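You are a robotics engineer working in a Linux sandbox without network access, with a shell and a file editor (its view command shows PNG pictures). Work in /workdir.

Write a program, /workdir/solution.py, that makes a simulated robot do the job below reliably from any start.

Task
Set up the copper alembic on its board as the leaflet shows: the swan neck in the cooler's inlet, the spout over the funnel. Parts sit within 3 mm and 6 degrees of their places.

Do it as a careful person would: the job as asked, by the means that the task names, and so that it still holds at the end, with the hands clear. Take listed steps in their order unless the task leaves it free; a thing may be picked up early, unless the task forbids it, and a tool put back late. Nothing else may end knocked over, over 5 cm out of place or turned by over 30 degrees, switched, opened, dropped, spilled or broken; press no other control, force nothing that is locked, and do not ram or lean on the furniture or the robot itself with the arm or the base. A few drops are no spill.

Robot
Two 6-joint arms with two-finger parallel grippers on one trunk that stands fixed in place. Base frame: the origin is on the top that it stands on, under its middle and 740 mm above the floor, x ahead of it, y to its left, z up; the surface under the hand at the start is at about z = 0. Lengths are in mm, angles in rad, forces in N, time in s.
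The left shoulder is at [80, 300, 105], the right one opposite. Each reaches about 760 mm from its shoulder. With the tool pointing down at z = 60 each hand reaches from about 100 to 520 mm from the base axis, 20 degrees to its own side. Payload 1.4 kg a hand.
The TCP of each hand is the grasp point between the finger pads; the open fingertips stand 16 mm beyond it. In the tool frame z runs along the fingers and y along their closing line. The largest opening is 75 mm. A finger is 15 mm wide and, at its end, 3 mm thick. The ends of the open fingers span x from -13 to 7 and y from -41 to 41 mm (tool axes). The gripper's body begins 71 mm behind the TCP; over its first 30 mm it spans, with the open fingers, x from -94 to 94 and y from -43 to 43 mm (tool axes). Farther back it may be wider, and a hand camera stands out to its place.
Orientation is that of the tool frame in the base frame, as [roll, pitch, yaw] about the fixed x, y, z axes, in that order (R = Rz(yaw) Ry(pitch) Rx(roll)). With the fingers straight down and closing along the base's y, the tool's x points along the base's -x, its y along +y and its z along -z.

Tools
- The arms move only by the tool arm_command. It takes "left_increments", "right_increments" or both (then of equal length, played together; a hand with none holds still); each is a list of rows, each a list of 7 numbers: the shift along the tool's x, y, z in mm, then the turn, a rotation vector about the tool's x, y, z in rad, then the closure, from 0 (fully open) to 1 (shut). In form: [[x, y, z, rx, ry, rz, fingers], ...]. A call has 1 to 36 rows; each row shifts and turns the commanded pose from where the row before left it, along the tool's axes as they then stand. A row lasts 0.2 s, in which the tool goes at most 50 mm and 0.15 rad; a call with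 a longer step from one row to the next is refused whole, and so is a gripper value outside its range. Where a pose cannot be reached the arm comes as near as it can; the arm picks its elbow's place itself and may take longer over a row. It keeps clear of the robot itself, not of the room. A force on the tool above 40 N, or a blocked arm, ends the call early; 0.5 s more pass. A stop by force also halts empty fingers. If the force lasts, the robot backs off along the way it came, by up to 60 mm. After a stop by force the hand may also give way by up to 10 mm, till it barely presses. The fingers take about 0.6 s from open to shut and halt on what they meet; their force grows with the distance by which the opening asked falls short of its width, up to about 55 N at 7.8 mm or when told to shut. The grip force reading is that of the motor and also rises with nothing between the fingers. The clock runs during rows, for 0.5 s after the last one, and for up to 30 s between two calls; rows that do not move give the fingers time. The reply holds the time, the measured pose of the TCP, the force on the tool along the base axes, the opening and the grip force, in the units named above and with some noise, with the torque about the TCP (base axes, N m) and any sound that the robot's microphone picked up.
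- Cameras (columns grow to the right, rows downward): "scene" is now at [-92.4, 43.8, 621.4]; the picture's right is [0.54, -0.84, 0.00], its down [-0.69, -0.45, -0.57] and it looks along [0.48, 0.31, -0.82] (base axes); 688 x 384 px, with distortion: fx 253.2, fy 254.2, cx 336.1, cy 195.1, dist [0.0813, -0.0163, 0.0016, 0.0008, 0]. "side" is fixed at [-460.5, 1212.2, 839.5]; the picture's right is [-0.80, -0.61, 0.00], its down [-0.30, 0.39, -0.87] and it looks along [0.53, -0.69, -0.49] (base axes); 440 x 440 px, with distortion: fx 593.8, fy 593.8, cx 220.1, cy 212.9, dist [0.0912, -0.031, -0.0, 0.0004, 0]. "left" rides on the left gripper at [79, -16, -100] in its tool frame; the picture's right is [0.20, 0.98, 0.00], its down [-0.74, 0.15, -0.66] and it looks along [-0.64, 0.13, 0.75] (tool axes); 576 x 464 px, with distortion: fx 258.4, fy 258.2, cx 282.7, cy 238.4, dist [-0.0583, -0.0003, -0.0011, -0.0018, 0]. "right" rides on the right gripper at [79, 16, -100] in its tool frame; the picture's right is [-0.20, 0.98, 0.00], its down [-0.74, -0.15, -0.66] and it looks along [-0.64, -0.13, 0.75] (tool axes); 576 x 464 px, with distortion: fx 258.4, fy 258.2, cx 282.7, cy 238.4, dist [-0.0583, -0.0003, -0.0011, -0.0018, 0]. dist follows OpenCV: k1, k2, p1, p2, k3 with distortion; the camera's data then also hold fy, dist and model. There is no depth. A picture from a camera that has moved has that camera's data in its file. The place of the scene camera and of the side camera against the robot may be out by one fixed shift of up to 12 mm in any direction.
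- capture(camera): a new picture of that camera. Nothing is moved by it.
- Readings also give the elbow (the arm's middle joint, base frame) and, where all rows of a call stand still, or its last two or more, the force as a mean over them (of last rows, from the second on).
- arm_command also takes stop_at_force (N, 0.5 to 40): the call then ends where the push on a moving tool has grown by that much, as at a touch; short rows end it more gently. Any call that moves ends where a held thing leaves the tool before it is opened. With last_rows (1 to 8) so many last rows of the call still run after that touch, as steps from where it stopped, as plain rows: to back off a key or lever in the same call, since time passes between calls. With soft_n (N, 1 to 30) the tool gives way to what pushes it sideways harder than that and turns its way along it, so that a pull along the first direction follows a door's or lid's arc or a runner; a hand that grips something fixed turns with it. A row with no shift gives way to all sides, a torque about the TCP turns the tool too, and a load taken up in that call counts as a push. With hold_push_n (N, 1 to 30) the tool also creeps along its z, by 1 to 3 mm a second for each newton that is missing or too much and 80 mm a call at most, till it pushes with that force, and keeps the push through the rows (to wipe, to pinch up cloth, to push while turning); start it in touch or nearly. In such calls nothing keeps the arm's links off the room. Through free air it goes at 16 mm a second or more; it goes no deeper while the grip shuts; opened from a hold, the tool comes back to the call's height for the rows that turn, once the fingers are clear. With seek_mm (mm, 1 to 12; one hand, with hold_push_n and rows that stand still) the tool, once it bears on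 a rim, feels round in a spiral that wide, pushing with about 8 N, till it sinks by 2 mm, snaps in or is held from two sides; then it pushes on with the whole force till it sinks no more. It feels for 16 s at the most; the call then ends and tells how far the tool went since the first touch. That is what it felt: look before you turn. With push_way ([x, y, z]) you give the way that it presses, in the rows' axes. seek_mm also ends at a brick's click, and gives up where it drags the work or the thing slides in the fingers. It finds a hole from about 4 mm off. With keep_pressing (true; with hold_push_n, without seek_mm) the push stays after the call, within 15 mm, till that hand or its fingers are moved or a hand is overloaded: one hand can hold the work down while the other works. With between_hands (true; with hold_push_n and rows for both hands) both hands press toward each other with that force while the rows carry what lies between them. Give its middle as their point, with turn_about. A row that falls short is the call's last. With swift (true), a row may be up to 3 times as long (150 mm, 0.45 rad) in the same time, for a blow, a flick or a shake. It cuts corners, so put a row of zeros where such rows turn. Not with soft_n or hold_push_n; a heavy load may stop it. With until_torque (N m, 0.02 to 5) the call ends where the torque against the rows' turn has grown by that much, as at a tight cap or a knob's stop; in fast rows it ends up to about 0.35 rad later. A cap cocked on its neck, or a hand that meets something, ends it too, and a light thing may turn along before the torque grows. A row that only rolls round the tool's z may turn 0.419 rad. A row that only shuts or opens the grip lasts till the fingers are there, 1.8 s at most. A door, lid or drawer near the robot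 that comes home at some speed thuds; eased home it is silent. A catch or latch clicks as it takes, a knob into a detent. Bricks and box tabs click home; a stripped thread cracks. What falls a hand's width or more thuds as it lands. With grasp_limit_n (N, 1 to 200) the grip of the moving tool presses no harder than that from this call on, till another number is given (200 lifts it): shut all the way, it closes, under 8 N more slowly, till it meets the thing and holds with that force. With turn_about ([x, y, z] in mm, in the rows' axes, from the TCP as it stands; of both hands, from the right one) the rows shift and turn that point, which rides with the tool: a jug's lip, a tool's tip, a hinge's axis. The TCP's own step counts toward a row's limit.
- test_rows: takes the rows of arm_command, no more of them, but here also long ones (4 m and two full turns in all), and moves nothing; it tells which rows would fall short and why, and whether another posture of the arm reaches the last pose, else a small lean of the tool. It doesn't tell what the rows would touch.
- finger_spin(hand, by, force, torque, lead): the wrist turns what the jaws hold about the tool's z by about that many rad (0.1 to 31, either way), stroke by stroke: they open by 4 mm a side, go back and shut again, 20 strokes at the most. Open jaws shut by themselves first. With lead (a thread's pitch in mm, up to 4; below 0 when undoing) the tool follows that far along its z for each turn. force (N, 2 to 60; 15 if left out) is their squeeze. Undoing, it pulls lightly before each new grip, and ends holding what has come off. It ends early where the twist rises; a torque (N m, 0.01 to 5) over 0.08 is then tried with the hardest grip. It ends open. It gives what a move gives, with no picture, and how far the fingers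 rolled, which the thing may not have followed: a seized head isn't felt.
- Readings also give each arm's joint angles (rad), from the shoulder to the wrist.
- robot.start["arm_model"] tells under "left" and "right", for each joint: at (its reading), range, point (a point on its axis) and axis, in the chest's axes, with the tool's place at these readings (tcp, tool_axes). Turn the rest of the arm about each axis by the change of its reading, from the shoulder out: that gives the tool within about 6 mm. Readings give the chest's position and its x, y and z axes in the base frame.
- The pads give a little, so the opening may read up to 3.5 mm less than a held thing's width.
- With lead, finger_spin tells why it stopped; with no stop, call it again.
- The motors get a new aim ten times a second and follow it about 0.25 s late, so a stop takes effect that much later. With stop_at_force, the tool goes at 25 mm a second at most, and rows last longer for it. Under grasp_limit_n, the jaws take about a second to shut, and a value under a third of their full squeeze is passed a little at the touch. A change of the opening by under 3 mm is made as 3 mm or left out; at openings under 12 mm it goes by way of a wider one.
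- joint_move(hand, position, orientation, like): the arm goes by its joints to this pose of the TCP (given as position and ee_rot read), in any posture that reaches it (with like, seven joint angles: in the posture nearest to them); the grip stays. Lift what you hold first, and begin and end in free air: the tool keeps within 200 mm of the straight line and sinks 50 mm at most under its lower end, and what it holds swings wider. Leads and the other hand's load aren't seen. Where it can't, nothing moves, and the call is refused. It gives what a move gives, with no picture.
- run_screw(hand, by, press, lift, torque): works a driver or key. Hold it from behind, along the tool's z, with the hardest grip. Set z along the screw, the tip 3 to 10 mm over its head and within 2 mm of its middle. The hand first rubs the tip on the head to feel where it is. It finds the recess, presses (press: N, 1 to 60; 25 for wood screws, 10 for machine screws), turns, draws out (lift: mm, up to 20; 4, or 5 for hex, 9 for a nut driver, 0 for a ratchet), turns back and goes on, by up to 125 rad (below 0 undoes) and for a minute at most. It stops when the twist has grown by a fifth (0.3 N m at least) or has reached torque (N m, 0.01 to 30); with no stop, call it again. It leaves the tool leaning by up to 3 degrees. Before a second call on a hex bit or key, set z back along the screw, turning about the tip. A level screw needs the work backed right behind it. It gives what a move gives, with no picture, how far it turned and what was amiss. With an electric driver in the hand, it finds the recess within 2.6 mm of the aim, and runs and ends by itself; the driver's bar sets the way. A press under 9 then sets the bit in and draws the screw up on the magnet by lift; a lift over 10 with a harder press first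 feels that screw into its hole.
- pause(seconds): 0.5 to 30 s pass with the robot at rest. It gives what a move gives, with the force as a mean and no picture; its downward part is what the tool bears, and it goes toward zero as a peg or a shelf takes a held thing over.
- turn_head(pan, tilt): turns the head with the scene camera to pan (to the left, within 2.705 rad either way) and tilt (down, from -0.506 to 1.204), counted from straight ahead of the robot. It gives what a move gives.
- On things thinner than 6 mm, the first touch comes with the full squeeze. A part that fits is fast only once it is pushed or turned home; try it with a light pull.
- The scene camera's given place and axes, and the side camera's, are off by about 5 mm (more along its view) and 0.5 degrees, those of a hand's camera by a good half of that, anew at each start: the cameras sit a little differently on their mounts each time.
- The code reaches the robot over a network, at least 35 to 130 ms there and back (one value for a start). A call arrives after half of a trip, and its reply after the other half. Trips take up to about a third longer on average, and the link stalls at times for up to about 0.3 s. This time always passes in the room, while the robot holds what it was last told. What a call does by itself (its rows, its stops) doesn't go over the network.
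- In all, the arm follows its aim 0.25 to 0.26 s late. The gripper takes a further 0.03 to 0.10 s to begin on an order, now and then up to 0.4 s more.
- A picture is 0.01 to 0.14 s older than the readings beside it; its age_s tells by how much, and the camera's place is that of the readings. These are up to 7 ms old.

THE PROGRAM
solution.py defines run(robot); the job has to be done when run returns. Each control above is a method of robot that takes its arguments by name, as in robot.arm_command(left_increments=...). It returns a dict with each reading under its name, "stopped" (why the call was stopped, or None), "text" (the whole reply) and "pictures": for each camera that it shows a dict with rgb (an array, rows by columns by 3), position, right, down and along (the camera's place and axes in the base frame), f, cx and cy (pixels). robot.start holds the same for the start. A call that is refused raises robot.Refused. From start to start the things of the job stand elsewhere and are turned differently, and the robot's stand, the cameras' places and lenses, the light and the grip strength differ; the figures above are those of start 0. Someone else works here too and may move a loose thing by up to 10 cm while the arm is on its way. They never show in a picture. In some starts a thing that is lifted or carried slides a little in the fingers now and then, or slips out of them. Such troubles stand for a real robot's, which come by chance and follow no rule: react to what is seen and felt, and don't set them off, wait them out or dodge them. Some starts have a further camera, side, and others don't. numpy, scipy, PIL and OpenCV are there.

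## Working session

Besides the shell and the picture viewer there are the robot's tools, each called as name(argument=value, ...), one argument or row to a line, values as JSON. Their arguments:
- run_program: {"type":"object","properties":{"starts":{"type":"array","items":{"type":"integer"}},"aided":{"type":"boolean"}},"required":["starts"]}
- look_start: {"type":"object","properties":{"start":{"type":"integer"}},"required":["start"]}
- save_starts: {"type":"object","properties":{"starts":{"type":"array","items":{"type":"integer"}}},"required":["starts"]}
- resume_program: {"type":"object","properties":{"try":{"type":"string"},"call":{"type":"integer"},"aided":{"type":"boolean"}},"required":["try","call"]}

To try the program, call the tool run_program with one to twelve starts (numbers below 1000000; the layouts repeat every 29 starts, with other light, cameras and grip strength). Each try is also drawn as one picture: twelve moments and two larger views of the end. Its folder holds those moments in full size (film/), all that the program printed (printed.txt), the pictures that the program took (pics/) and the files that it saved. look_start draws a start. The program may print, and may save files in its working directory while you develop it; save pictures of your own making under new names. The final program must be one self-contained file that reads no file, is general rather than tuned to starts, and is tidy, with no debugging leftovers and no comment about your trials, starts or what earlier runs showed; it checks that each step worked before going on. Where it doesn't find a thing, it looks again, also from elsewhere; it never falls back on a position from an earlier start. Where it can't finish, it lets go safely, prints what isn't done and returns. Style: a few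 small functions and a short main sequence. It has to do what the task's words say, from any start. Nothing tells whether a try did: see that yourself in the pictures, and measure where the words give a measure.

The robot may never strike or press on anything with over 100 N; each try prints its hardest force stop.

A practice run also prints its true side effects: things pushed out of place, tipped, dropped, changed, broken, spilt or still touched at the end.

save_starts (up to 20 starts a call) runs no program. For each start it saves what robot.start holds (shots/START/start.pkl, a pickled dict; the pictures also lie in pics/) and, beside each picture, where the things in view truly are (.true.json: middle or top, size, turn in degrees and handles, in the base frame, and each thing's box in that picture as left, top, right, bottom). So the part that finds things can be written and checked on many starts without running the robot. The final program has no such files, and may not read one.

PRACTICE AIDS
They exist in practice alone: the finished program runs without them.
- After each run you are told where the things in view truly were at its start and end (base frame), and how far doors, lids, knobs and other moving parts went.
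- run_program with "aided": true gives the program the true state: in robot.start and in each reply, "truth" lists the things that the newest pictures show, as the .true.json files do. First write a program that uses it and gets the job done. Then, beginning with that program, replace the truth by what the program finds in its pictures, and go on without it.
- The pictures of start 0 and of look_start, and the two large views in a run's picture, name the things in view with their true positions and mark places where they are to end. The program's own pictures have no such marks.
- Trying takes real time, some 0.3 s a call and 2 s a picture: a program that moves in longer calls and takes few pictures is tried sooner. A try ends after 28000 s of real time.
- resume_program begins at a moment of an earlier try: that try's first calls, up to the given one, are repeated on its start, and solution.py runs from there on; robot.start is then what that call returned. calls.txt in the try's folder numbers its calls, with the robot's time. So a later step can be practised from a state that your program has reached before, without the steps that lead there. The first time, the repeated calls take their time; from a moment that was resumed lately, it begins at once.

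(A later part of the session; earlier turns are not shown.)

```bash
cd /workdir && cat src/05_picture.py src/06_fit.py
```

```text
# ---------------------------------------------------------------- fitting shapes to the edges in a picture

class Picture:
    def __init__(self, data):
        axes = Rotation.from_matrix(np.c_[data['right'], data['down'], data['along']]).as_matrix()
        self.given, self.rgb = pose(axes, data['position']), data['rgb']
        self.focal, self.centre = np.array([data['f'], data.get('fy', data['f'])]), np.array([data['cx'], data['cy']])
        self.distortion, self.size = data.get('dist', np.zeros(5)), np.array(self.rgb.shape[1::-1])
        self.image = cv2.GaussianBlur(self.rgb.astype('f4'), (0, 0), .6)
        self.blurred = {}

    def project(self, points):
        depth = np.maximum(points[..., 2], 5)
        x, y = points[..., 0] / depth, points[..., 1] / depth
        k1, k2, p1, p2, k3 = self.distortion
        rr = np.minimum(x * x + y * y, 4)
        gain = 1 + rr * (k1 + rr * (k2 + rr * k3))
        bent = [x * gain + 2 * p1 * x * y + p2 * (rr + 2 * x * x), y * gain + p1 * (rr + 2 * y * y) + 2 * p2 * x * y]
        return np.stack(bent, -1) * self.focal + self.centre

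    def shows(self, points):
        pixels = self.project(points)
        return (points[..., 2] > 15) & ((pixels > 3) & (pixels < self.size - 4)).all(-1)

    def covered(self, bodies):
        """The pixels taken by (body, pose in the camera's frame) pairs."""
        mask = np.zeros(self.size[::-1], 'u1')
        for points in (apply(T, hull) for body, T in bodies for shape in body.shapes for hull in shape.hulls()):
            points = points[points[:, 2] > .2 * norm(points)]
            if len(points):
                cv2.fillConvexPoly(mask, cv2.convexHull(self.project(points).round().astype('i4')), 1)
        return cv2.dilate(mask, None) > 0

    @cached_property
    def grain(self):
        """The direction of the edges as (cos, sin) of twice their angle, of length 1 on a clear edge."""
        light = np.log(cv2.GaussianBlur(self.image, (0, 0), .7) + 30)
        dx, dy = cv2.Sobel(light, -1, 1, 0) / 8, cv2.Sobel(light, -1, 0, 1) / 8
        xx, yy, xy = (dx * dx).sum(2), (dy * dy).sum(2), (dx * dy).sum(2)
        return np.dstack([xx - yy, 2 * xy]) / (xx + yy + 4e-4 + 1.5 * cv2.GaussianBlur(xx + yy, (0, 0), 2))[..., None] * 2

    def agreement(self, pixels, normals, blur):
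        """How well each row of pixels lies on edges with these normals."""
        if blur not in self.blurred:
            self.blurred[blur] = cv2.GaussianBlur(self.grain, (0, 0), blur)
        wanted = np.stack([normals[..., 0] ** 2 - normals[..., 1] ** 2, 2 * normals[..., 0] * normals[..., 1]], -1).astype('f4')
        return (cv2.remap(self.blurred[blur], pixels.astype('f4'), None, cv2.INTER_LINEAR) * wanted).sum(2).mean(1)

    def crossings(self, pixels, normals, reach):
        """Where edges cross the normal through each pixel, and their contrast."""
        steps, across = np.arange(-reach - 1, reach + 1.1, .5), normals[:, None, ::-1] * (1, -1)
        line = pixels[:, None] + steps[:, None] * normals[:, None]
        colour = sum(cv2.remap(self.image, (line + k * across).astype('f4'), None, cv2.INTER_CUBIC,
                               borderMode=cv2.BORDER_REPLICATE) for k in (-1, 0, 1)) / 3
        slope = norm(colour[:, 2:] - colour[:, :-2])
        before, here, after = slope[:, :-2], slope[:, 1:-1], slope[:, 2:]
        peak = (here > before) & (here >= after)
        where = steps[2:-2] + peak * .25 * (before - after) / np.minimum(before - 2 * here + after, -1e-6)
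        return where, peak * here / (colour[:, 2:-2].mean(2) + 30)


def unhidden(points, bodies, margin=0., steps=np.geomspace(1.5, 700, 52)):
    """Which points, in the camera's frame, are not behind any of the (body, pose) pairs."""
    steps = np.minimum(steps, norm(points)[:, None])
    rays = points[:, None] - unit(points)[:, None] * steps[..., None]
    seen = np.ones(len(points), bool)
    for body, T in bodies:
        middle = apply(T, body.middle)
        near = seen & (norm(np.cross(unit(points), middle)) < body.radius + margin) & (norm(points) > norm(middle) - body.radius)
        if near.any():
            seen[near] = (body.distance(apply(inv(T), rays[near]), margin) > np.minimum(margin, steps[near] / 20) - .12).all(1)
    return seen


def outline(picture, body, T, others=(), spacing=3.):
    """The edges of a body at pose T, in the camera's frame, that the picture should show."""
    eye = inv(T)[:3, 3]
    edges = body.edges(eye, spacing * max(norm(eye - body.middle), 60) / picture.focal[0])
    edges = edges[picture.shows(apply(T, edges[:, POINT]))]
    edges = edges[unhidden(apply(T, edges[:, POINT] + .15 * edges[:, OUTWARD]), [(body, T)], 0, np.arange(1.5, 100, 2.2))]
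    return edges[unhidden(apply(T, edges[:, POINT] + .15 * edges[:, OUTWARD]), others, 1.5)]


def linearise(picture, edges, T):
    """The edges' pixels, their outward normals, and the pixels' change with a twist of the pose."""
    points = apply(T, edges[:, POINT])
    pixels = picture.project(points)
    slope = np.stack([(picture.project(points + step / 100) - pixels) * 100 for step in np.eye(3)], -1)
    tangent, outward = [np.einsum('nij,nj->ni', slope, edges[:, k] @ T[:3, :3].T) for k in (TANGENT, OUTWARD)]
    normals = unit(tangent)[:, ::-1] * (1, -1)
    normals *= np.where((normals * outward).sum(1) < 0, -1, 1)[:, None]
    return pixels, normals, np.concatenate([slope, np.cross(points[:, None], slope)], -1)


def search(picture, pixels, normals, motion, covariance):
    """The few twists, likely under the covariance, that best lay the pixels on edges."""
    values, vectors = np.linalg.eigh(covariance)
    root = vectors * np.sqrt(np.maximum(values, 0))
    _, spans, modes = np.linalg.svd((motion @ root).reshape(-1, 6) / np.sqrt(len(pixels)), full_matrices=False)
    count = max(1, (spans > .4).sum())
    spans, basis = spans[:count], root @ modes[:count].T
    moves = (motion @ basis).reshape(-1, count).T.astype('f4')
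    tries = RANDOM.normal(size=(3000 if spans[0] > 4 else 600, count)) * 1.3
    tries[0], blur = 0, np.clip(spans[0] / 4, 1, 4)
    for keep in (20, 20, 20, 8, 5, 3):
        moved = pixels + (tries.astype('f4') @ moves).reshape(len(tries), -1, 2)
        scores = picture.agreement(moved, normals, round(2 * blur) / 2) * np.exp(-.02 * norm(tries) ** 2)
        best, rest = [], tries[np.argsort(-scores)[:400]]
        while len(rest) and len(best) < keep:
            best.append(rest[0])
            rest = rest[norm((rest - rest[0]) * spans) > 1.5 * blur]
        jitter = RANDOM.normal(size=(30, len(best), count)) * np.minimum(.8 * blur / spans, .7)
        jitter[0] = 0
        tries, blur = (best + jitter).reshape(-1, count), max(1, .7 * blur)
    return np.array(best) @ basis.T


def nearest_crossing(where, contrast, expected, tolerance):
    weights = (contrast > .015) * contrast / (contrast + .05) * np.exp(-.5 * ((where - expected[:, None]) / tolerance) ** 2)
    choice = np.arange(len(where)), weights.argmax(1)
    return where[choice], weights[choice]


@dataclass
class Match:
    """A pose in the camera's frame, the share of its edges that the picture bears out, and their information."""
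    T: np.ndarray
    quality: float = 0.
    count: float = 0.
    information: np.ndarray = None


def refine(picture, edges, T, expected, covariance):
    prior = inv(covariance)
    for tolerance in (2., 1.4, 1., .7, .6):
        pixels, normals, motion = linearise(picture, edges, T)
        slope, twist = np.einsum('ni,nij->nj', normals, motion), np.zeros(6)
        crossings, away = picture.crossings(pixels, normals, max(3, int(3 * tolerance))), to_twist(T @ inv(expected))
        for _ in range(4):
            offsets, weights = nearest_crossing(*crossings, slope @ twist, tolerance)
            weights *= edges[:, WEIGHT]
            weighted = slope.T * weights / tolerance ** 2
            twist = np.linalg.solve(weighted @ slope + prior, weighted @ offsets - prior @ away)
        T = to_pose(twist) @ T
    return Match(T, weights.sum() / edges[:, WEIGHT].sum(), edges[:, WEIGHT].sum(), weighted @ slope)


def track(picture, body, expected, covariance, others=(), usable=None):
    """Fits a body to the picture, starting from its expected pose in the camera's frame."""
    def edges_at(T):
        edges = outline(picture, body, T, others)
        return edges[usable(edges)] if usable else edges

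    edges, matches = edges_at(expected), [Match(expected)]
    if len(edges) < 6:
        return matches[0]
    covariance = covariance + np.diag([.1] * 3 + [1e-4] * 3) ** 2
    pixels, normals, motion = linearise(picture, edges, expected)
    doubt = np.sqrt(np.einsum('nij,jk,nik->n', motion, covariance, motion).mean())
    for twist in search(picture, pixels, normals, motion, covariance) if doubt > 1.2 else [np.zeros(6)]:
        match = Match(to_pose(twist) @ expected)
        for _ in range(2 if doubt > 4 else 1):
            edges = edges_at(match.T) if doubt > 1.2 else edges
            match = refine(picture, edges, match.T, expected, covariance) if len(edges) >= 6 else Match(expected)
        matches.append(match)
    return max(matches, key=lambda match: match.quality)


# ---------------------------------------------------------------- one estimate of the arms' errors and all poses

UNKNOWNS = 1200
PLAY = np.array([.0012, .001, .001, .002, .002, .003])
ARM_DOUBT = np.r_[6, 3, 3, .008, .016, .016, .025, .012, .016, .05, .03, .07, .001, .001, .004, .005, [.005] * 6]


@dataclass
class Moment:
    """The joint readings and places at one time, and the (camera, place, pose, information) of all that was seen then."""
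    state: dict
    sightings: list = field(default_factory=list)

    def relative(self, camera, place):
        """A place's pose in a camera's frame, and how it changes with the unknowns."""
        (camera, camera_slope), (T, slope) = camera.chain(self.state), place.chain(self.state)
        return inv(camera) @ T, adjoint(inv(camera)) @ (slope - camera_slope)


class Estimate:
    """Least squares over all sightings. The joints' play is an unknown of the newest moment alone."""

    def __init__(self):
        self.x, self.doubt, self.used = np.zeros(UNKNOWNS), np.ones(UNKNOWNS), 0
        self.covariance, self.moments = np.eye(UNKNOWNS), []
        self.old_matrix, self.old_vector = np.zeros((UNKNOWNS, UNKNOWNS)), np.zeros(UNKNOWNS)
        self.play = self.add(np.r_[PLAY, PLAY])

    def add(self, doubt):
        index = np.arange(self.used, self.used + len(doubt))
        if index[-1] >= UNKNOWNS:
            raise Trouble('too many attempts')
        self.used, self.doubt[index], self.covariance[index, index] = index[-1] + 1, doubt, np.square(doubt)
        return index

    def accumulate(self, moment, matrix, vector):
        if not moment.sightings:
            return
        cameras, places, poses, informations = zip(*moment.sightings)
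        expected, slopes = zip(*map(moment.relative, cameras, places))
        slope, weight = np.vstack(slopes), block_diag(*informations)
        target = np.concatenate([to_twist(A @ inv(B)) for A, B in zip(poses, expected)]) + slope @ self.x
        if moment is not self.moments[-1]:
            gain = weight @ slope[:, self.play]
            weight = weight - gain @ np.linalg.solve(np.diag(self.doubt[self.play] ** -2) + slope[:, self.play].T @ gain, gain.T)
            slope[:, self.play] = 0
        active = np.flatnonzero(slope.any(0))
        matrix[np.ix_(active, active)] += slope[:, active].T @ weight @ slope[:, active]
        vector[active] += slope[:, active].T @ weight @ target

    def solve(self):
        while len(self.moments) > 16:
            self.accumulate(self.moments.pop(0), self.old_matrix, self.old_vector)
        n = self.used
        matrix, vector = self.old_matrix[:n, :n] + np.diag(self.doubt[:n] ** -2), self.old_vector[:n].copy()
        for moment in self.moments:
            self.accumulate(moment, matrix, vector)
        self.covariance[:n, :n] = inv(matrix)
        self.x[:n] = self.covariance[:n, :n] @ vector


class Place:
    """A pose on a parent (None for the table), known to within a doubt for each shift and turn of a pivot on it."""

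    def __init__(self, estimate, parent, T, doubt, pivot=np.eye(4)):
        self.estimate, self.parent, self.index = estimate, parent, estimate.add(doubt)
        self.start, self.back = T @ pivot, inv(pivot)

    def local(self):
        return self.start @ to_pose(self.estimate.x[self.index]) @ self.back

    def chain(self, state):
        P, slope = self.parent.chain(state) if self.parent else (np.eye(4), np.zeros((6, UNKNOWNS)))
        slope[:, self.index] += adjoint(P @ self.start @ shift(*self.estimate.x[self.index[:3]]))
        return P @ self.local(), slope


class Head(Place):
    """The scene camera's given pose, with its one unknown shift against the robot."""

    def chain(self, state):
        T, slope = super().chain(state)
        return T @ state['head'], slope


class Tool:
    """An arm's true kinematics: its foot's pose and its joints' offsets, flex and scale are unknowns."""

    def __init__(self, estimate, hand):
        self.estimate, self.hand, self.index, self.foot = estimate, hand, estimate.add(ARM_DOUBT), shift(60, 300 * SIDE[hand])
        self.play = estimate.play[:6] if hand == 'left' else estimate.play[6:]

    def base(self):
        return self.foot @ to_pose(self.estimate.x[self.index[:6]]) @ inv(self.foot)

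    def bending(self, q):
        torques = weight_torques(self.hand, links(self.hand, q))[..., None, :]
        spans = (q - (0, .5, 1.3, 1, 1.57, 0))[..., None, :]
        return np.concatenate([np.eye(6) + 0 * spans, np.eye(6)[:, 1:5] * torques, np.eye(6) * spans], -1)

    def error(self, q):
        return self.bending(q) @ self.estimate.x[self.index[6:]] + self.estimate.x[self.play]

    def frames(self, q):
        return self.base() @ links(self.hand, q + self.error(q))

    def readings(self, T):
        """The joint readings at which the tool is truly at T."""
        true = joint_angles(self.hand, inv(self.base()) @ T)
        return true - self.error(true - self.error(true))

    def chain(self, state):
        q, sign = state[self.hand], -SIDE[self.hand]
        frames = self.frames(q)
        axes = frames[range(6), :3, (2, 1, 1, 1, 0, 2)] * np.c_[[sign, 1, 1, 1, sign, sign]]
        twists = np.c_[np.cross(frames[[0, 1, 2, 3, 4, 4], :3, 3], axes), axes].T
        slope = np.zeros((6, UNKNOWNS))
        slope[:, self.index], slope[:, self.play] = np.c_[adjoint(self.foot), twists @ self.bending(q)], twists
        return frames[5], slope


def tempered(match, body):
    """A match's information, less what the errors of the shape's model take from it."""
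    centre = match.T @ shift(*body.middle)
    ray = np.r_[centre[:3, 3], 0, 0, 0]
    blur = max(.15, .001 * norm(ray))
    floor = adjoint(centre) * np.repeat([blur, max(.002, blur / body.radius / 2)], 3)
    floor = floor @ floor.T + np.outer(ray, ray) * (.003 + blur / body.radius / 4) ** 2
    information = np.linalg.solve(np.eye(6) + match.information @ floor, match.information)
    return (information + information.T) / 2
```

```bash
cd /workdir && cat src/07_arm.py src/08_bench.py
```

```text
# ---------------------------------------------------------------- moving an arm

MARGIN = 24.


class Blocked(Trouble):
    """The arm was stopped."""


class NoWay(Trouble):
    """There is no free way for the arm."""


def gaps(points, radii, obstacles, table=0.):
    """The least gap between each row of balls and the table or the (body, pose) pairs, up to 40."""
    gap = np.minimum(points[..., 2] - radii - table, 40)
    reach = np.broadcast_to(radii, gap.shape)
    for body, T in obstacles:
        near = norm(points - apply(T, body.middle)) - reach < body.radius + 40
        if near.any():
            gap[near] = np.minimum(gap[near], body.distance(apply(inv(T), points[near]), 40 + radii.max()) - reach[near])
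    return gap.min(-1)


class Arm:
    """Poses are true poses of the tool over the table, as far as the estimate knows them; q are joint readings."""

    def __init__(self, bench, hand):
        self.bench, self.hand, self.tool = bench, hand, Tool(bench.estimate, hand)
        mount = inv(self.reading) @ Picture(bench.robot.start['pictures'][hand]).given
        self.camera = Place(bench.estimate, self.tool, mount, [3] * 3 + [.005] * 3)
        self.closure, self.load = 0., None

    @property
    def reading(self):
        turn = Rotation.from_euler('xyz', self.bench.readings[self.hand + '_ee_rot'])
        return pose(turn.as_matrix(), self.bench.readings[self.hand + '_position'])

    @property
    def q(self):
        return joint_angles(self.hand, self.reading, 1)

    @property
    def pose(self):
        return self.tool.frames(self.q)[5]

    @property
    def width(self):
        return float(self.bench.readings[self.hand + '_width'])

    def bearing(self, point):
        return np.arctan2(point[1] - 300 * SIDE[self.hand], point[0] - 60)

    def play(self, start, poses, **options):
        """Steps the command through poses given as they read, counted from `start`."""
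        rows = [[*to_twist(inv(A) @ B).tolist(), self.closure] for A, B in zip([start, *poses], poses)]
        for i in range(0, len(rows), 36):
            self.bench.order('arm_command', **{self.hand + '_increments': rows[i:i + 36]}, **options)
            if self.bench.readings['stopped']:
                raise Blocked(self.bench.readings['stopped'])

    def as_read(self, T):
        q = self.tool.readings(T)
        if slack(q) < -.02:
            raise NoWay('out of reach')
        return links(self.hand, q)[5]

    def glide(self, T, step=10., gain=1.):
        """Goes straight to a pose, or this share of the way."""
        start = self.reading
        way = to_twist(inv(start) @ self.as_read(T)) * gain
        self.play(start, between(start, start @ to_pose(way), 1 + int(max(norm(way[:3]) / step, norm(way[3:]) / .06))))

    def settle(self, T, tolerance, points, tries=8):
        """Corrects the joints' friction until these points of the tool are where T has them."""
        for _ in range(tries):
            error = (apply(T, points) - apply(self.pose, points)) * (1, 1, .5)
            if norm(error).max() < tolerance and norm(to_twist(inv(self.pose) @ T)[3:]) < .015:
                return
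            self.glide(T, 6, 1 if norm(error).max() > 6 else .7)

    def over(self, T):
        """Joint readings well above a pose; the tool leans if the wrist cannot keep it as it is."""
        q = self.tool.readings(np.array([shift(z=height) @ T for height in (25, 15, 5, 0)]))
        q[:, 3] = np.clip(q[:, 3], q[:, 3] - .12, HIGHEST[3] - .04)
        return q[np.argmax(slack(q) > .03)]

    def set_fingers(self, width, **options):
        self.closure = float(np.clip(1 - width / OPENING, 0, 1))
        self.play(np.eye(4), [np.eye(4)] * 3, **options)

    def balls(self, q, width):
        """The centres and radii of balls that cover the arm, and of those that cover the hand."""
        frames, hand = self.tool.frames(q), hand_balls(self.hand, round(width))
        arm = np.concatenate([apply(frames[link], balls[:, :3]) for link, balls in ARM_BALLS.items()], -2)
        return (arm, np.concatenate([balls[:, 3] for balls in ARM_BALLS.values()])), (apply(frames[5], hand[:, :3]), hand[:, 3])

    def clearance(self, q, obstacles, width=None, load=None):
        """The least gap at each row of joint readings; a load is a (body, pose in the hand) pair."""
        arm, hand = self.balls(q, self.width if width is None else width)
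        gap = np.minimum(gaps(*arm, obstacles + TRUNK[:1]), gaps(*hand, obstacles + TRUNK, self.bench.floor))
        if load:
            points = apply(self.tool.frames(q)[5] @ load[1], load[0].skin)
            gap = np.minimum(gap, gaps(points, np.zeros(1), obstacles + TRUNK))
        return gap

    def bodies(self, q):
        """The arm at these joint readings as (body, pose) pairs."""
        frames = self.tool.frames(q)
        line = [frames[1][:3, 3], frames[2][:3, 3], apply(frames[2], (-60, 0, 40)), frames[3][:3, 3], frames[4][:3, 3]]
        wrist = [apply(frames[3], (-62, 0, 74)), frames[4][:3, 3]]
        return [(Body(Pipe('dark', 46, line), Pipe('dark', 44, wrist)), shift()), (hand_body(self.hand), frames[5]), (fingers(round(self.width)), frames[5])]

    def route(self, goal):
        """Joint readings between which the way is straight and free."""
        start, obstacles = self.q, self.bench.obstacles(self, self.load)
        load = self.load and (self.load.body, self.load.place.local())
        ends = np.array([start, goal])
        room = self.clearance(ends, obstacles, load=load)

        def upright(q):
            return (self.tool.frames(q)[5] @ load[1])[:, 2, 2] if load else np.ones(len(q))

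        def free(a, b):
            q = np.linspace(a, b, 2 + int(np.abs(b - a).max() / .03))
            needed = np.minimum(MARGIN, (room - 3 + 50 * norm((q[:, None] - ends)[..., :3])).min(1))
            return (slack(q).min() > min(.1, slack(ends).min() - .01) and upright(q).min() > upright(ends).min() - .2
                    and (self.clearance(q, obstacles, load=load) > needed).all())

        return shortened(connection(start, goal, free), free)

    def travel(self, goal):
        """Goes to joint readings by a free way."""
        way = self.route(goal)
        for a, b in zip(way, way[1:]):
            fine = links(self.hand, np.linspace(a, b, 21))[5]
            steps = np.array([to_twist(inv(A) @ B) for A, B in zip(fine, fine[1:])]) * 20
            count = 2 + int(max(norm(steps[:, :3]).max() / 36, norm(steps[:, 3:]).max() / .11))
            share = np.r_[.25, 1:count, count - .25, count] / count
            self.play(self.reading, links(self.hand, a + np.outer(share, b - a))[5])


def connection(start, goal, free):
    """Grows a tree of free ways from either end until they meet."""
    if free(start, goal):
        return [start, goal]
    trees = [[start]], [[goal]]
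    for attempt in range(500):
        via = start + np.clip(RANDOM.uniform(-.3, 1.3), 0, 1) * (goal - start)
        via = via + (RANDOM.normal(size=6) - (0, .8, .5, -.8, 0, 0)) * RANDOM.uniform(.03, min(.6, .15 + attempt / 100))
        if slack(via) < .1 or via[2] < .55 or not free(via, via):
            continue
        nearest = [sorted(tree, key=lambda way: norm(way[-1] - via))[:3] for tree in trees]
        ways = [next((way for way in near if free(way[-1], via)), None) for near in nearest]
        if all(ways):
            return ways[0] + [via] + ways[1][::-1]
        for tree, way in zip(trees, ways):
            tree += [way + [via]] if way else []
    raise NoWay('no free way')


def shortened(way, free):
    for i in range(len(way) - 2, 0, -1):
        if free(way[i - 1], way[i + 1]):
            del way[i]
    return way
# ---------------------------------------------------------------- what is known of the things, and looking at them

STANDING = np.array([1, 1, .001, .0002, .0002, .012])
SEATED = np.array([.7, .7, .5, .008, .008, .02])
HELD = np.array([.8, .5, .8, .012, .025, .012])
SLIDING = np.array([2, .4, 2, .01, .04, .01])
CONVINCING = .36


class Missing(Trouble):
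    """A thing is not where it was last seen."""


class Thing:
    """Something on the table. Its place is on the table, on another thing or in a hand, or None while it is not known."""

    def __init__(self, name):
        self.name, self.kind, self.body = name, KINDS[name], KINDS[name].body
        self.place = self.wander = self.pivot = None

    def chain(self, state):
        return state[self].chain(state)

    def put(self, estimate, parent, T, doubt, wander, pivot=np.eye(4)):
        """Gives it a new place; `wander` is how far it may shift there between two looks."""
        self.place, self.wander, self.pivot = Place(estimate, parent, T, doubt, pivot), wander, pivot


@dataclass
class Shot:
    """A picture, its camera and moment, and the robot as (body, pose in the camera's frame) pairs."""
    picture: Picture
    camera: Place
    moment: Moment
    robot: list

    @property
    def pose(self):
        return self.camera.chain(self.moment.state)[0]


class Bench:
    def __init__(self, robot):
        self.robot, self.readings, self.estimate = robot, dict(robot.start), Estimate()
        self.things, self.floor = {name: Thing(name) for name in KINDS}, 0.
        self.arms = [Arm(self, hand) for hand in SIDE]
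        head = Head(self.estimate, None, np.eye(4), [7] * 3 + [1e-4] * 3)
        self.camera, self.moment = Place(self.estimate, head, np.eye(4), [4, 4, 7] + [.008] * 3), None

    def order(self, control, **arguments):
        try:
            self.readings, self.moment = getattr(self.robot, control)(**arguments), None
        except self.robot.Refused as refusal:
            raise Blocked(str(refusal)) from refusal

    def known(self):
        return [thing for thing in self.things.values() if thing.place]

    def other(self, arm):
        return self.arms[arm is self.arms[0]]

    def state(self):
        return {arm.hand: arm.q for arm in self.arms} | {thing: thing.place for thing in self.known()}

    def pose(self, thing):
        return thing.chain(self.state())[0]

    def bodies(self, *left_out):
        state = self.state()
        return [(thing.body, thing.chain(state)[0]) for thing in self.known() if thing not in left_out]

    def obstacles(self, arm, *left_out):
        return self.bodies(*left_out) + self.other(arm).bodies(self.other(arm).q)

    def robot_from(self, camera, arm=None):
        """The robot as it hides things from a camera at this pose, the scene camera or an arm's."""
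        own = [(body, inv(arm.camera.local())) for body in (fingers(round(arm.width, 1)), PALM)] if arm else []
        rest = TRUNK + [part for other in self.arms if other is not arm for part in other.bodies(other.q)]
        return own + [(body, inv(camera) @ T) for body, T in rest if arm or body is not POST]

    def shoot(self, arm=None):
        name, camera = (arm.hand, arm.camera) if arm else ('scene', self.camera)
        picture = Picture(self.robot.capture(camera=name)['pictures'][name])
        if not self.moment:
            self.moment = Moment(self.state())
            self.estimate.moments.append(self.moment)
            self.estimate.solve()
        self.moment.state.update(self.state() if arm else self.state() | {'head': picture.given})
        return Shot(picture, camera, self.moment, self.robot_from(camera.chain(self.moment.state)[0], arm))

    def hiding(self, shot, *left_out):
        """What may hide a thing in a shot, as (body, pose in the camera's frame) pairs."""
        back = inv(shot.pose)
        return shot.robot + [(body, back @ T) for body, T in self.bodies(*left_out)]

    def learn_mount(self, arm, shot):
        """Finds how the camera sits on the hand from the outlines of the open fingers."""
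        def usable(edges):
            return (edges[:, RIM] > 0) & (edges[:, 2] > -35) & (np.abs(edges[:, TANGENT][:, 2]) > .3)

        expected, slope = shot.moment.relative(arm.camera, arm.tool)
        match = track(shot.picture, fingers(OPENING), expected, slope @ self.estimate.covariance @ slope.T, usable=usable)
        if match.quality > .5:
            shot.moment.sightings.append((arm.camera, arm.tool, match.T, tempered(match, fingers(OPENING)) / 4))
            self.estimate.solve()

    def sight(self, shot, thing, slip=1):
        """Fits a thing to a shot and takes the result into the estimate; None if it is not in view."""
        expected, slope = shot.moment.relative(shot.camera, thing)
        covariance = slope @ self.estimate.covariance @ slope.T
        swing = adjoint(expected @ thing.pivot) * thing.wander * slip
        match = track(shot.picture, thing.body, expected, 2 * covariance + swing @ swing.T, self.hiding(shot, thing))
        if match.count < 25 or match.quality < CONVINCING:
            return None if match.count < 25 else False
        information, surprise = tempered(match, thing.body), to_twist(match.T @ inv(expected))
        if surprise @ np.linalg.solve(np.eye(6) + information @ covariance, information) @ surprise > 25:
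            thing.put(self.estimate, thing.place.parent, thing.place.local(), 2 * slip * thing.wander, thing.wander, thing.pivot)
            shot.moment.state[thing] = thing.place
        shot.moment.sightings.append((shot.camera, thing, match.T, information))
        self.estimate.solve()
        return True

    def look(self, arms, things):
        """Looks at things with these arms' cameras; raises if one that they should show is not there."""
        shots = [self.shoot(arm) for arm in arms]
        for thing in things:
            for slip in (1, 5):
                seen = [self.sight(shot, thing, slip) for shot in shots]
                if any(seen) or False not in seen:
                    break
            else:
                raise Missing(thing)

    def view(self, arm, points, reach, unlike=(), ignored=(), avoided=()):
        """Brings an arm's camera to where it sees these points well, from a direction unlike the given ones."""
        count, middle, mount = 4000, points.mean(0), arm.camera.local()
        turns = aim(arm.bearing(middle) + RANDOM.uniform(-1.4, 1.4, count), RANDOM.uniform(-.2, 1.7, count)) @ spin('z', RANDOM.uniform(-2, 2, count))
        distance = reach * RANDOM.uniform(1, 1.5, count) ** 2
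        rays = unit(RANDOM.uniform((-.4, -.55, 1), (.4, -.25, 1), (count, 3))) * distance[:, None]
        poses = shift(*middle) @ turns
        poses[:, :3, 3] = np.einsum('nij,nj->ni', poses[:, :3], np.c_[-apply(mount, rays), np.ones(count)])
        q, cameras = arm.tool.readings(poses), poses @ mount
        ways = unit(cameras[:, :3, 3] - middle)
        novelty = np.min([np.sqrt(1 - (ways @ way) ** 2) for way in unlike] + [np.ones(count)], axis=0)
        merit = (slack(q) > .12) * novelty * np.sqrt(reach / distance) * np.clip(ways[:, 2] + .5, 0, 1)
        usable = np.argsort(-merit)[:min(400, np.count_nonzero(merit))]
        usable = usable[arm.clearance(q[usable], self.obstacles(arm, arm.load) + list(avoided)) > 32][:40]

        def rating(i):
            hiding = self.robot_from(cameras[i], arm) + [(body, inv(cameras[i]) @ T) for body, T in self.bodies(*ignored)]
            return merit[i] * unhidden(apply(inv(cameras[i]), points), hiding, 3).mean() ** 2

        for best in sorted(usable, key=rating, reverse=True)[:3]:
            with suppress(NoWay):
                arm.travel(q[best])
                return ways[best]
        raise NoWay('no place from which to look')
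```

```bash
cd /workdir && cat src/09_find.py src/10_plan.py
```

```text
# ---------------------------------------------------------------- finding a thing by its colours and its edges

# Red and blue against green, and brightness, as logarithms relative to the table top: (mean, spread).
TONES = {'table': ((0, 0, -.08), (.03, .05, .3)), 'wood': ((.13, -.08, -.3), (.05, .08, .3)),
         'copper': ((.5, -.25, -.85), (.2, .2, .6)), 'brass': ((.12, -.38, -.35), (.05, .14, .3)),
         'grey': ((-.07, .21, -.05), (.04, .07, .25)), 'dark': ((-.06, .2, -1.1), (.04, .12, .4)),
         'blue': ((-.25, .7, -1.2), (.12, .25, .5))}
CELL = 5.
FIELD = np.stack(np.meshgrid(np.arange(-20, 720, CELL), np.arange(-820, 920, CELL), [0.], indexing='ij'), -1)[:, :, 0]
LOOSELY = np.array([3, 3, 1.5, .04, .04, .1])


def likeness(shot, covered):
    """For each tone, how likely it is that each pixel has it; what is covered counts as table."""
    red, green, blue = np.moveaxis(np.log(shot.picture.image + 8), -1, 0)
    colours, table = np.dstack([red - green, blue - green, green]), apply(inv(shot.pose), FIELD[20:110:2, 70:280:2])
    columns, rows = shot.picture.project(table[shot.picture.shows(table)]).astype(int).T
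    bare = colours[rows, columns][~covered[rows, columns]]
    colours = colours - np.median(bare if len(bare) > 30 else colours.reshape(-1, 3), axis=0)
    odds = np.array([(1 + np.square(colours - mean) @ (.1 / spread ** 2)) ** -6.5 / spread.prod() for mean, spread in np.float32(list(TONES.values()))])
    return {tone: np.where(covered, tone == 'table', odd).astype('f4') for tone, odd in zip(TONES, odds / (odds.sum(0) + .2))}


@cache
def probes(body):
    """(points, tones) pairs: a body should show its own tones, or at least not the table, which should show round it."""
    random, inside = np.random.default_rng(0), []
    for shape in body.shapes:
        skin = shape.skin(4)
        inside += [(point, shape.tone) for point in random.choice(skin, int(len(skin) ** .5)) if shape.tone != 'table']
    points, tones = zip(*inside[::1 + len(inside) // 130])
    around = random.choice(points, 1500) + random.normal(size=(1500, 3)) * 12
    around = around[(np.abs(body.distance(around) - 13) < 5) & (around[:, 2] > 0)][:60]
    return (points, tones), (points[::2], [ANY] * len(points[::2])), (around, ['table'] * len(around))


def turns(kind, count):
    """So many turns about the upright that a thing's symmetry tells apart."""
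    return spin('z', np.arange(count) * 2 * np.pi / count / kind.symmetry if kind.symmetry else np.zeros(1))


@dataclass
class Guess:
    """A pose on the table, its doubt, what it rests on, and by how many edge points the shots speak for it.
    Its fits are (shot's number, pose in that camera's frame) pairs, best first."""
    T: np.ndarray
    doubt: np.ndarray
    parent: Thing = None
    evidence: float = 0.
    fits: tuple = ()


class Search:
    """The search for one thing in some shots."""

    def __init__(self, bench, thing, shots):
        self.bench, self.thing, self.kind, self.shots = bench, thing, thing.kind, shots
        self.rest = bench.things[self.kind.home[0]] if self.kind.home else None
        self.hiding = [bench.hiding(shot, thing) for shot in shots]
        self.covered = [shot.picture.covered(bench.hiding(shot, thing, self.rest)) for shot in shots]
        self.maps = list(map(likeness, shots, self.covered))

    def layers(self, height, tones):
        """How much the shots show each of these tones over each cell of the table, at this height."""
        totals, count = np.zeros((len(tones), *FIELD.shape[:2]), 'f4'), 0
        for shot, maps, covered in zip(self.shots, self.maps, self.covered):
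            cells = apply(inv(shot.pose), FIELD[::4, ::4] + (1.5 * CELL, 1.5 * CELL, height))
            pixels, weight = [cv2.resize(grid.astype('f4'), FIELD.shape[1::-1]) for grid in (shot.picture.project(cells), norm(cells) ** -2)]
            images = [np.float32(1 - .7 * covered)] + [sum(map(maps.get, tone.split())) for tone in tones]
            shown, *values = [cv2.remap(image, pixels, None, cv2.INTER_LINEAR) for image in images]
            totals, count = totals + np.array(values) * weight * shown, count + weight * shown
        return dict(zip(tones, (totals + 3e-8) / (count + 1e-7)))

    def by_colour(self, stances):
        """Poses in these stances anywhere round the board at which the shots show the thing's colours, best first."""
        def share(stance, points, tones):
            cells = np.round(apply(stance, points) / (CELL, CELL, 8)).astype(int)
            return sum(np.roll(layers(z)[tone], (-x, -y), (0, 1)) for (x, y, z), tone in zip(cells, tones)) / len(cells)

        layers = cache(lambda z: self.layers(8 * z, {tone for _, tones in probes(self.thing.body) for tone in tones}))
        best, which, board = np.zeros(FIELD.shape[:2], 'f4'), np.zeros(FIELD.shape[:2], int), self.bench.things['board']
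        for i, stance in enumerate(stances):
            own, filled, around = [share(stance, *probe) for probe in probes(self.thing.body)]
            score = (own + .1 * filled) * filled ** 2 * around
            best, which = np.maximum(best, score), np.where(score > best, i, which)
        if board.place:
            best *= np.abs(FIELD[..., 1] - self.bench.pose(board)[1, 3]) < self.kind.stray
        peaks = np.argwhere((best == cv2.dilate(best, np.ones((7, 7)))) & (best > .005))
        return [shift(*FIELD[x, y]) @ stances[which[x, y]] for x, y in sorted(peaks, key=lambda peak: -best[tuple(peak)])]

    def has_room(self, T):
        carried = [other for other in self.bench.known() if other.place.parent is self.thing]
        points = apply(T, probes(self.thing.body)[0][0])[:, None]
        return (gaps(points, np.zeros(1), self.bench.bodies(self.thing, self.rest, *carried) + TRUNK, -np.inf) < -2).mean() < .1

    def guesses(self):
        kind, reach = self.kind, 3 + self.thing.body.radius / 8
        found = [Guess(self.bench.pose(self.thing), 3 * self.thing.wander, self.thing.place.parent)] if self.thing.place else []
        if self.rest and self.rest.place:
            homes = self.bench.pose(self.rest) @ spin('z', np.array([0, np.pi])) @ kind.home[1]
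            found += [Guess(T, LOOSELY, self.rest) for T in homes if self.has_room(T)]
        count = int(np.clip(kind.body.radius, 36, 72)) // max(kind.symmetry, 1)
        steps = turns(kind, count) if kind.facing is None else spin('z', kind.facing + np.linspace(-.16, .16, 5))
        for stance in kind.stances:
            doubt = np.r_[reach, reach, (4, .05, .05) if lean(stance) else STANDING[2:5], .12]
            found += [Guess(T, doubt) for T in islice(filter(self.has_room, self.by_colour(steps @ stance)), 6 // len(kind.stances))]
        return found

    def fit(self, i, guess):
        """The evidence of one shot for a guess, and the pose that it shows."""
        shot, (points, tones) = self.shots[i], probes(self.thing.body)[0]
        camera, slope = shot.camera.chain(shot.moment.state)
        slope, swing = adjoint(inv(camera)) @ slope, adjoint(inv(camera) @ guess.T) * guess.doubt
        covariance = 2 * slope @ self.bench.estimate.covariance @ slope.T + swing @ swing.T
        match = track(shot.picture, self.thing.body, inv(camera) @ guess.T, covariance, self.hiding[i])
        columns, rows = np.clip(shot.picture.project(apply(match.T, points)).round().astype(int), 0, shot.picture.size - 1).T
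        alike = [sum(self.maps[i][name][row, column] for name in tone.split())
                 for row, column, tone in zip(rows, columns, tones) if not self.covered[i][row, column]]
        return match.count * (match.quality * min(1, 2.5 * (sum(alike) + 1) / (len(alike) + 2)) - .3), i, match.T

    def weigh(self, guess):
        """The guess with the evidence of the shots that show most of it, moved to where the best of them shows it."""
        def size(i):
            points = apply(inv(self.shots[i].pose) @ guess.T, self.thing.body.skin[::7])
            columns, rows = self.shots[i].picture.project(points[self.shots[i].picture.shows(points)]).astype(int).T
            return (~self.covered[i][rows, columns]).sum() / norm(points.mean(0))

        chosen = sorted(range(len(self.shots)), key=size, reverse=True)[:4]
        fits = sorted((self.fit(i, guess) for i in chosen), key=lambda fit: -fit[0])
        moved = to_twist(inv(guess.T) @ self.shots[fits[0][1]].pose @ fits[0][2]) * (guess.doubt > .01)
        return Guess(guess.T @ to_pose(moved), guess.doubt, guess.parent, sum(fit[0] for fit in fits), [fit[1:] for fit in fits if fit[0] > 0])

    def true_turn(self, guess):
        """Among the turns that look alike from afar, the one that the shape's details bear out."""
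        body = self.thing.body
        details = Body(*[shape for shape in body.shapes if not isinstance(shape, Lathe)])

        def evidence(turn):
            total = 0
            for i, seen in guess.fits:
                T = seen @ spin('z', heading(inv(self.shots[i].pose @ seen) @ guess.T)) @ turn
                swing = adjoint(T) * (1, 1, .5, 0, 0, .06)
                match = track(self.shots[i].picture, details, T, swing @ swing.T, self.hiding[i] + [(body, T)])
                total += match.count * (match.quality - .3)
            return total

        return max(turns(self.kind, self.kind.twins), key=evidence)

    def best(self):
        return max(map(self.weigh, self.guesses()), key=lambda guess: guess.evidence, default=Guess(None, None))

    def accept(self, guess):
        bench, thing = self.bench, self.thing
        T = guess.T @ self.true_turn(guess) if self.kind.twins > 1 else guess.T
        thing.put(bench.estimate, guess.parent, inv(bench.pose(guess.parent)) @ T if guess.parent else T,
                  np.minimum(guess.doubt, (4, 4, 4, .05, .05, .07)), STANDING if guess.doubt[2] < .1 else SEATED)
        for shot in (self.shots[i] for i, _ in guess.fits):
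            shot.moment.sightings = [sighting for sighting in shot.moment.sightings if sighting[1] is not thing]
            shot.moment.state.update({other: other.place for other in (thing, guess.parent) if other})
            bench.sight(shot, thing)
# ---------------------------------------------------------------- choosing a grasp

TILTS, TURNS = np.radians(np.r_[-14:42:7, 42:63:3.5, 63:99:7]), 36
PAD = np.array([-2.5, 0, 3])
STANDOFF, RETREAT = 45., 26.


@dataclass
class Plan:
    """An arm, its grip and grasp, the part's turn about its own axis at the goal, and the spare spot if that is the goal."""
    merit: float
    arm: Arm
    grip: Grip
    grasp: np.ndarray
    turn: float
    spot: np.ndarray


def seat_of(bench, thing):
    """A part's place: on its support as that stands, and turned as the board is."""
    position = apply(bench.pose(bench.things[thing.kind.support]), thing.kind.seat)
    return pose(bench.pose(bench.things['board'])[:3, :3], position)


class Grasps:
    """An arm's poses in a part's frame, a row for each grip and tilt and a column for each turn about the part's axis."""

    def __init__(self, bench, arm, thing, grips, poses):
        self.bench, self.arm, self.thing, self.grips = bench, arm, thing, grips
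        self.poses = spin('z', np.arange(TURNS) * 2 * np.pi / TURNS) @ np.array(poses)[:, None]
        self.free = np.ones(self.poses.shape[:2], bool)

    @classmethod
    def possible(cls, bench, arm, thing):
        """All grasps that the part's own shape leaves room for. One turn points straight from the arm to the seat."""
        seat = seat_of(bench, thing)
        straight = spin('z', arm.bearing(seat[:3, 3]) - heading(seat))
        rows = [(grip, straight @ shift(0, grip.y, grip.z) @ aim(0., tilt) @ shift(*-PAD)) for grip in thing.kind.grips for tilt in TILTS]
        grasps = cls(bench, arm, thing, *zip(*rows))
        for grip, poses, free in zip(grasps.grips, grasps.poses, grasps.free):
            for width, back in ((grip.width + 8, 0), (grip.opening, 0), (grip.opening, 14), (grip.opening, 28)):
                balls = hand_balls(arm.hand, round(width))
                points = apply(poses[:TURNS if thing.kind.symmetry else 1] @ shift(z=-back), balls[:, :3])
                free &= (thing.body.distance(points, 36) - balls[:, 3]).min(-1) > 1
        return grasps

    def merits(self, T, rise, standoff):
        """How good each grasp is for taking or leaving the part at pose T; 0 if it is impossible."""
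        tools, obstacles, merit = T @ self.poses, self.bench.bodies(self.thing), np.zeros(self.free.shape)
        q = self.arm.tool.readings(np.array([tools, tools @ shift(z=-standoff), shift(z=rise) @ tools]))
        room = slack(q).min(0)
        for grip in set(self.grips):
            good = self.free & (room > .04) & np.array([[other is grip] for other in self.grips])
            if good.any():
                gap = self.arm.clearance(q[:, good].reshape(-1, 6), obstacles, grip.opening).reshape(3, -1)
                gap = np.min([gap[0], gap[1] - 2, gap[2] - 2], axis=0)
                awkward = .5 * np.abs(lean(tools[good] @ spin('y', np.pi)) - .45) + .15 * norm(q[0, good, 4:] - (np.pi / 2, 0))
                merit[good] = grip.merit * (gap > 2) * np.sqrt(np.clip(gap / 22, 0, 1) * np.minimum(room[good] / .3, 1)) * np.exp(-awkward)
        return merit

    def pairing(self, taking, leaving, spot=None):
        """The grasp that serves best at both ends."""
        steps = range(0, TURNS, TURNS // (self.thing.kind.symmetry or TURNS))
        merit = np.array([np.sqrt(taking * np.roll(leaving, -step, -1)) for step in steps])
        step, row, column = np.unravel_index(merit.argmax(), merit.shape)
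        return Plan(merit.max(), self.arm, self.grips[row], self.poses[row, column], steps[step] * 2 * np.pi / TURNS, spot)


def spare_spots(bench, thing):
    """Poses in which a part could stand free on the table, between the other things."""
    spread = [bench.pose(other)[1, 3] for other in bench.known() if other.kind.support] + [-250, 100]
    x, y = RANDOM.uniform(140, 480, 300), RANDOM.uniform(min(spread), max(spread), 300)
    poses = np.array([shift(*spot) for spot in zip(x, y)]) @ spin('z', RANDOM.uniform(-np.pi, np.pi, 300)) @ thing.kind.stances[0]
    shadow = apply(poses, thing.body.skin) * (1, 1, 0) + (0, 0, 15)
    return list(poses[gaps(shadow, np.zeros(1), bench.bodies(thing) + TRUNK, -np.inf) > 28])


def plan_carry(bench, thing, earlier=None):
    """The best way to bring a part to its seat, or else to a spot from which there is a good way.
    With the earlier plan, the part is in that plan's hand."""
    def rated(choices, *where):
        return [grasps.merits(*where) for grasps in choices]

    def best(choices, taking, leaving, spot=None):
        return max((grasps.pairing(*ends, spot) for grasps, *ends in zip(choices, taking, leaving)), key=lambda plan: plan.merit)

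    later, goal = [Grasps.possible(bench, arm, thing) for arm in bench.arms], (seat_of(bench, thing), thing.kind.depth + 7, RETREAT)
    now = [Grasps(bench, earlier.arm, thing, [earlier.grip], [inv(thing.place.local())])] if earlier else later
    here = [np.eye(1, TURNS)] if earlier else rated(now, bench.pose(thing), thing.kind.depth + 14, STANDOFF)
    seat = rated(later, *goal)
    plan, bound = best(now, here, rated(now, *goal) if earlier else seat), .55 * (np.max(here) * np.max(seat)) ** .25
    enough = .3 * bound if earlier else .8 * bound
    spots = [earlier.spot] if earlier and earlier.spot is not None else []
    for spot in spots + (spare_spots(bench, thing)[:30] if thing.kind.stances else []):
        if plan.merit >= enough:
            break
        there = rated(later, spot, 30, STANDOFF)
        first = best(now, here, rated(now, spot, 30, RETREAT) if earlier else there, spot)
        first.merit = .55 * np.sqrt(first.merit * best(later, there, seat).merit)
        plan = max(plan, first, key=lambda plan: plan.merit)
    if not plan.merit:
        raise NoWay(f'no grasp brings the {thing.name} to its place')
    return plan
```

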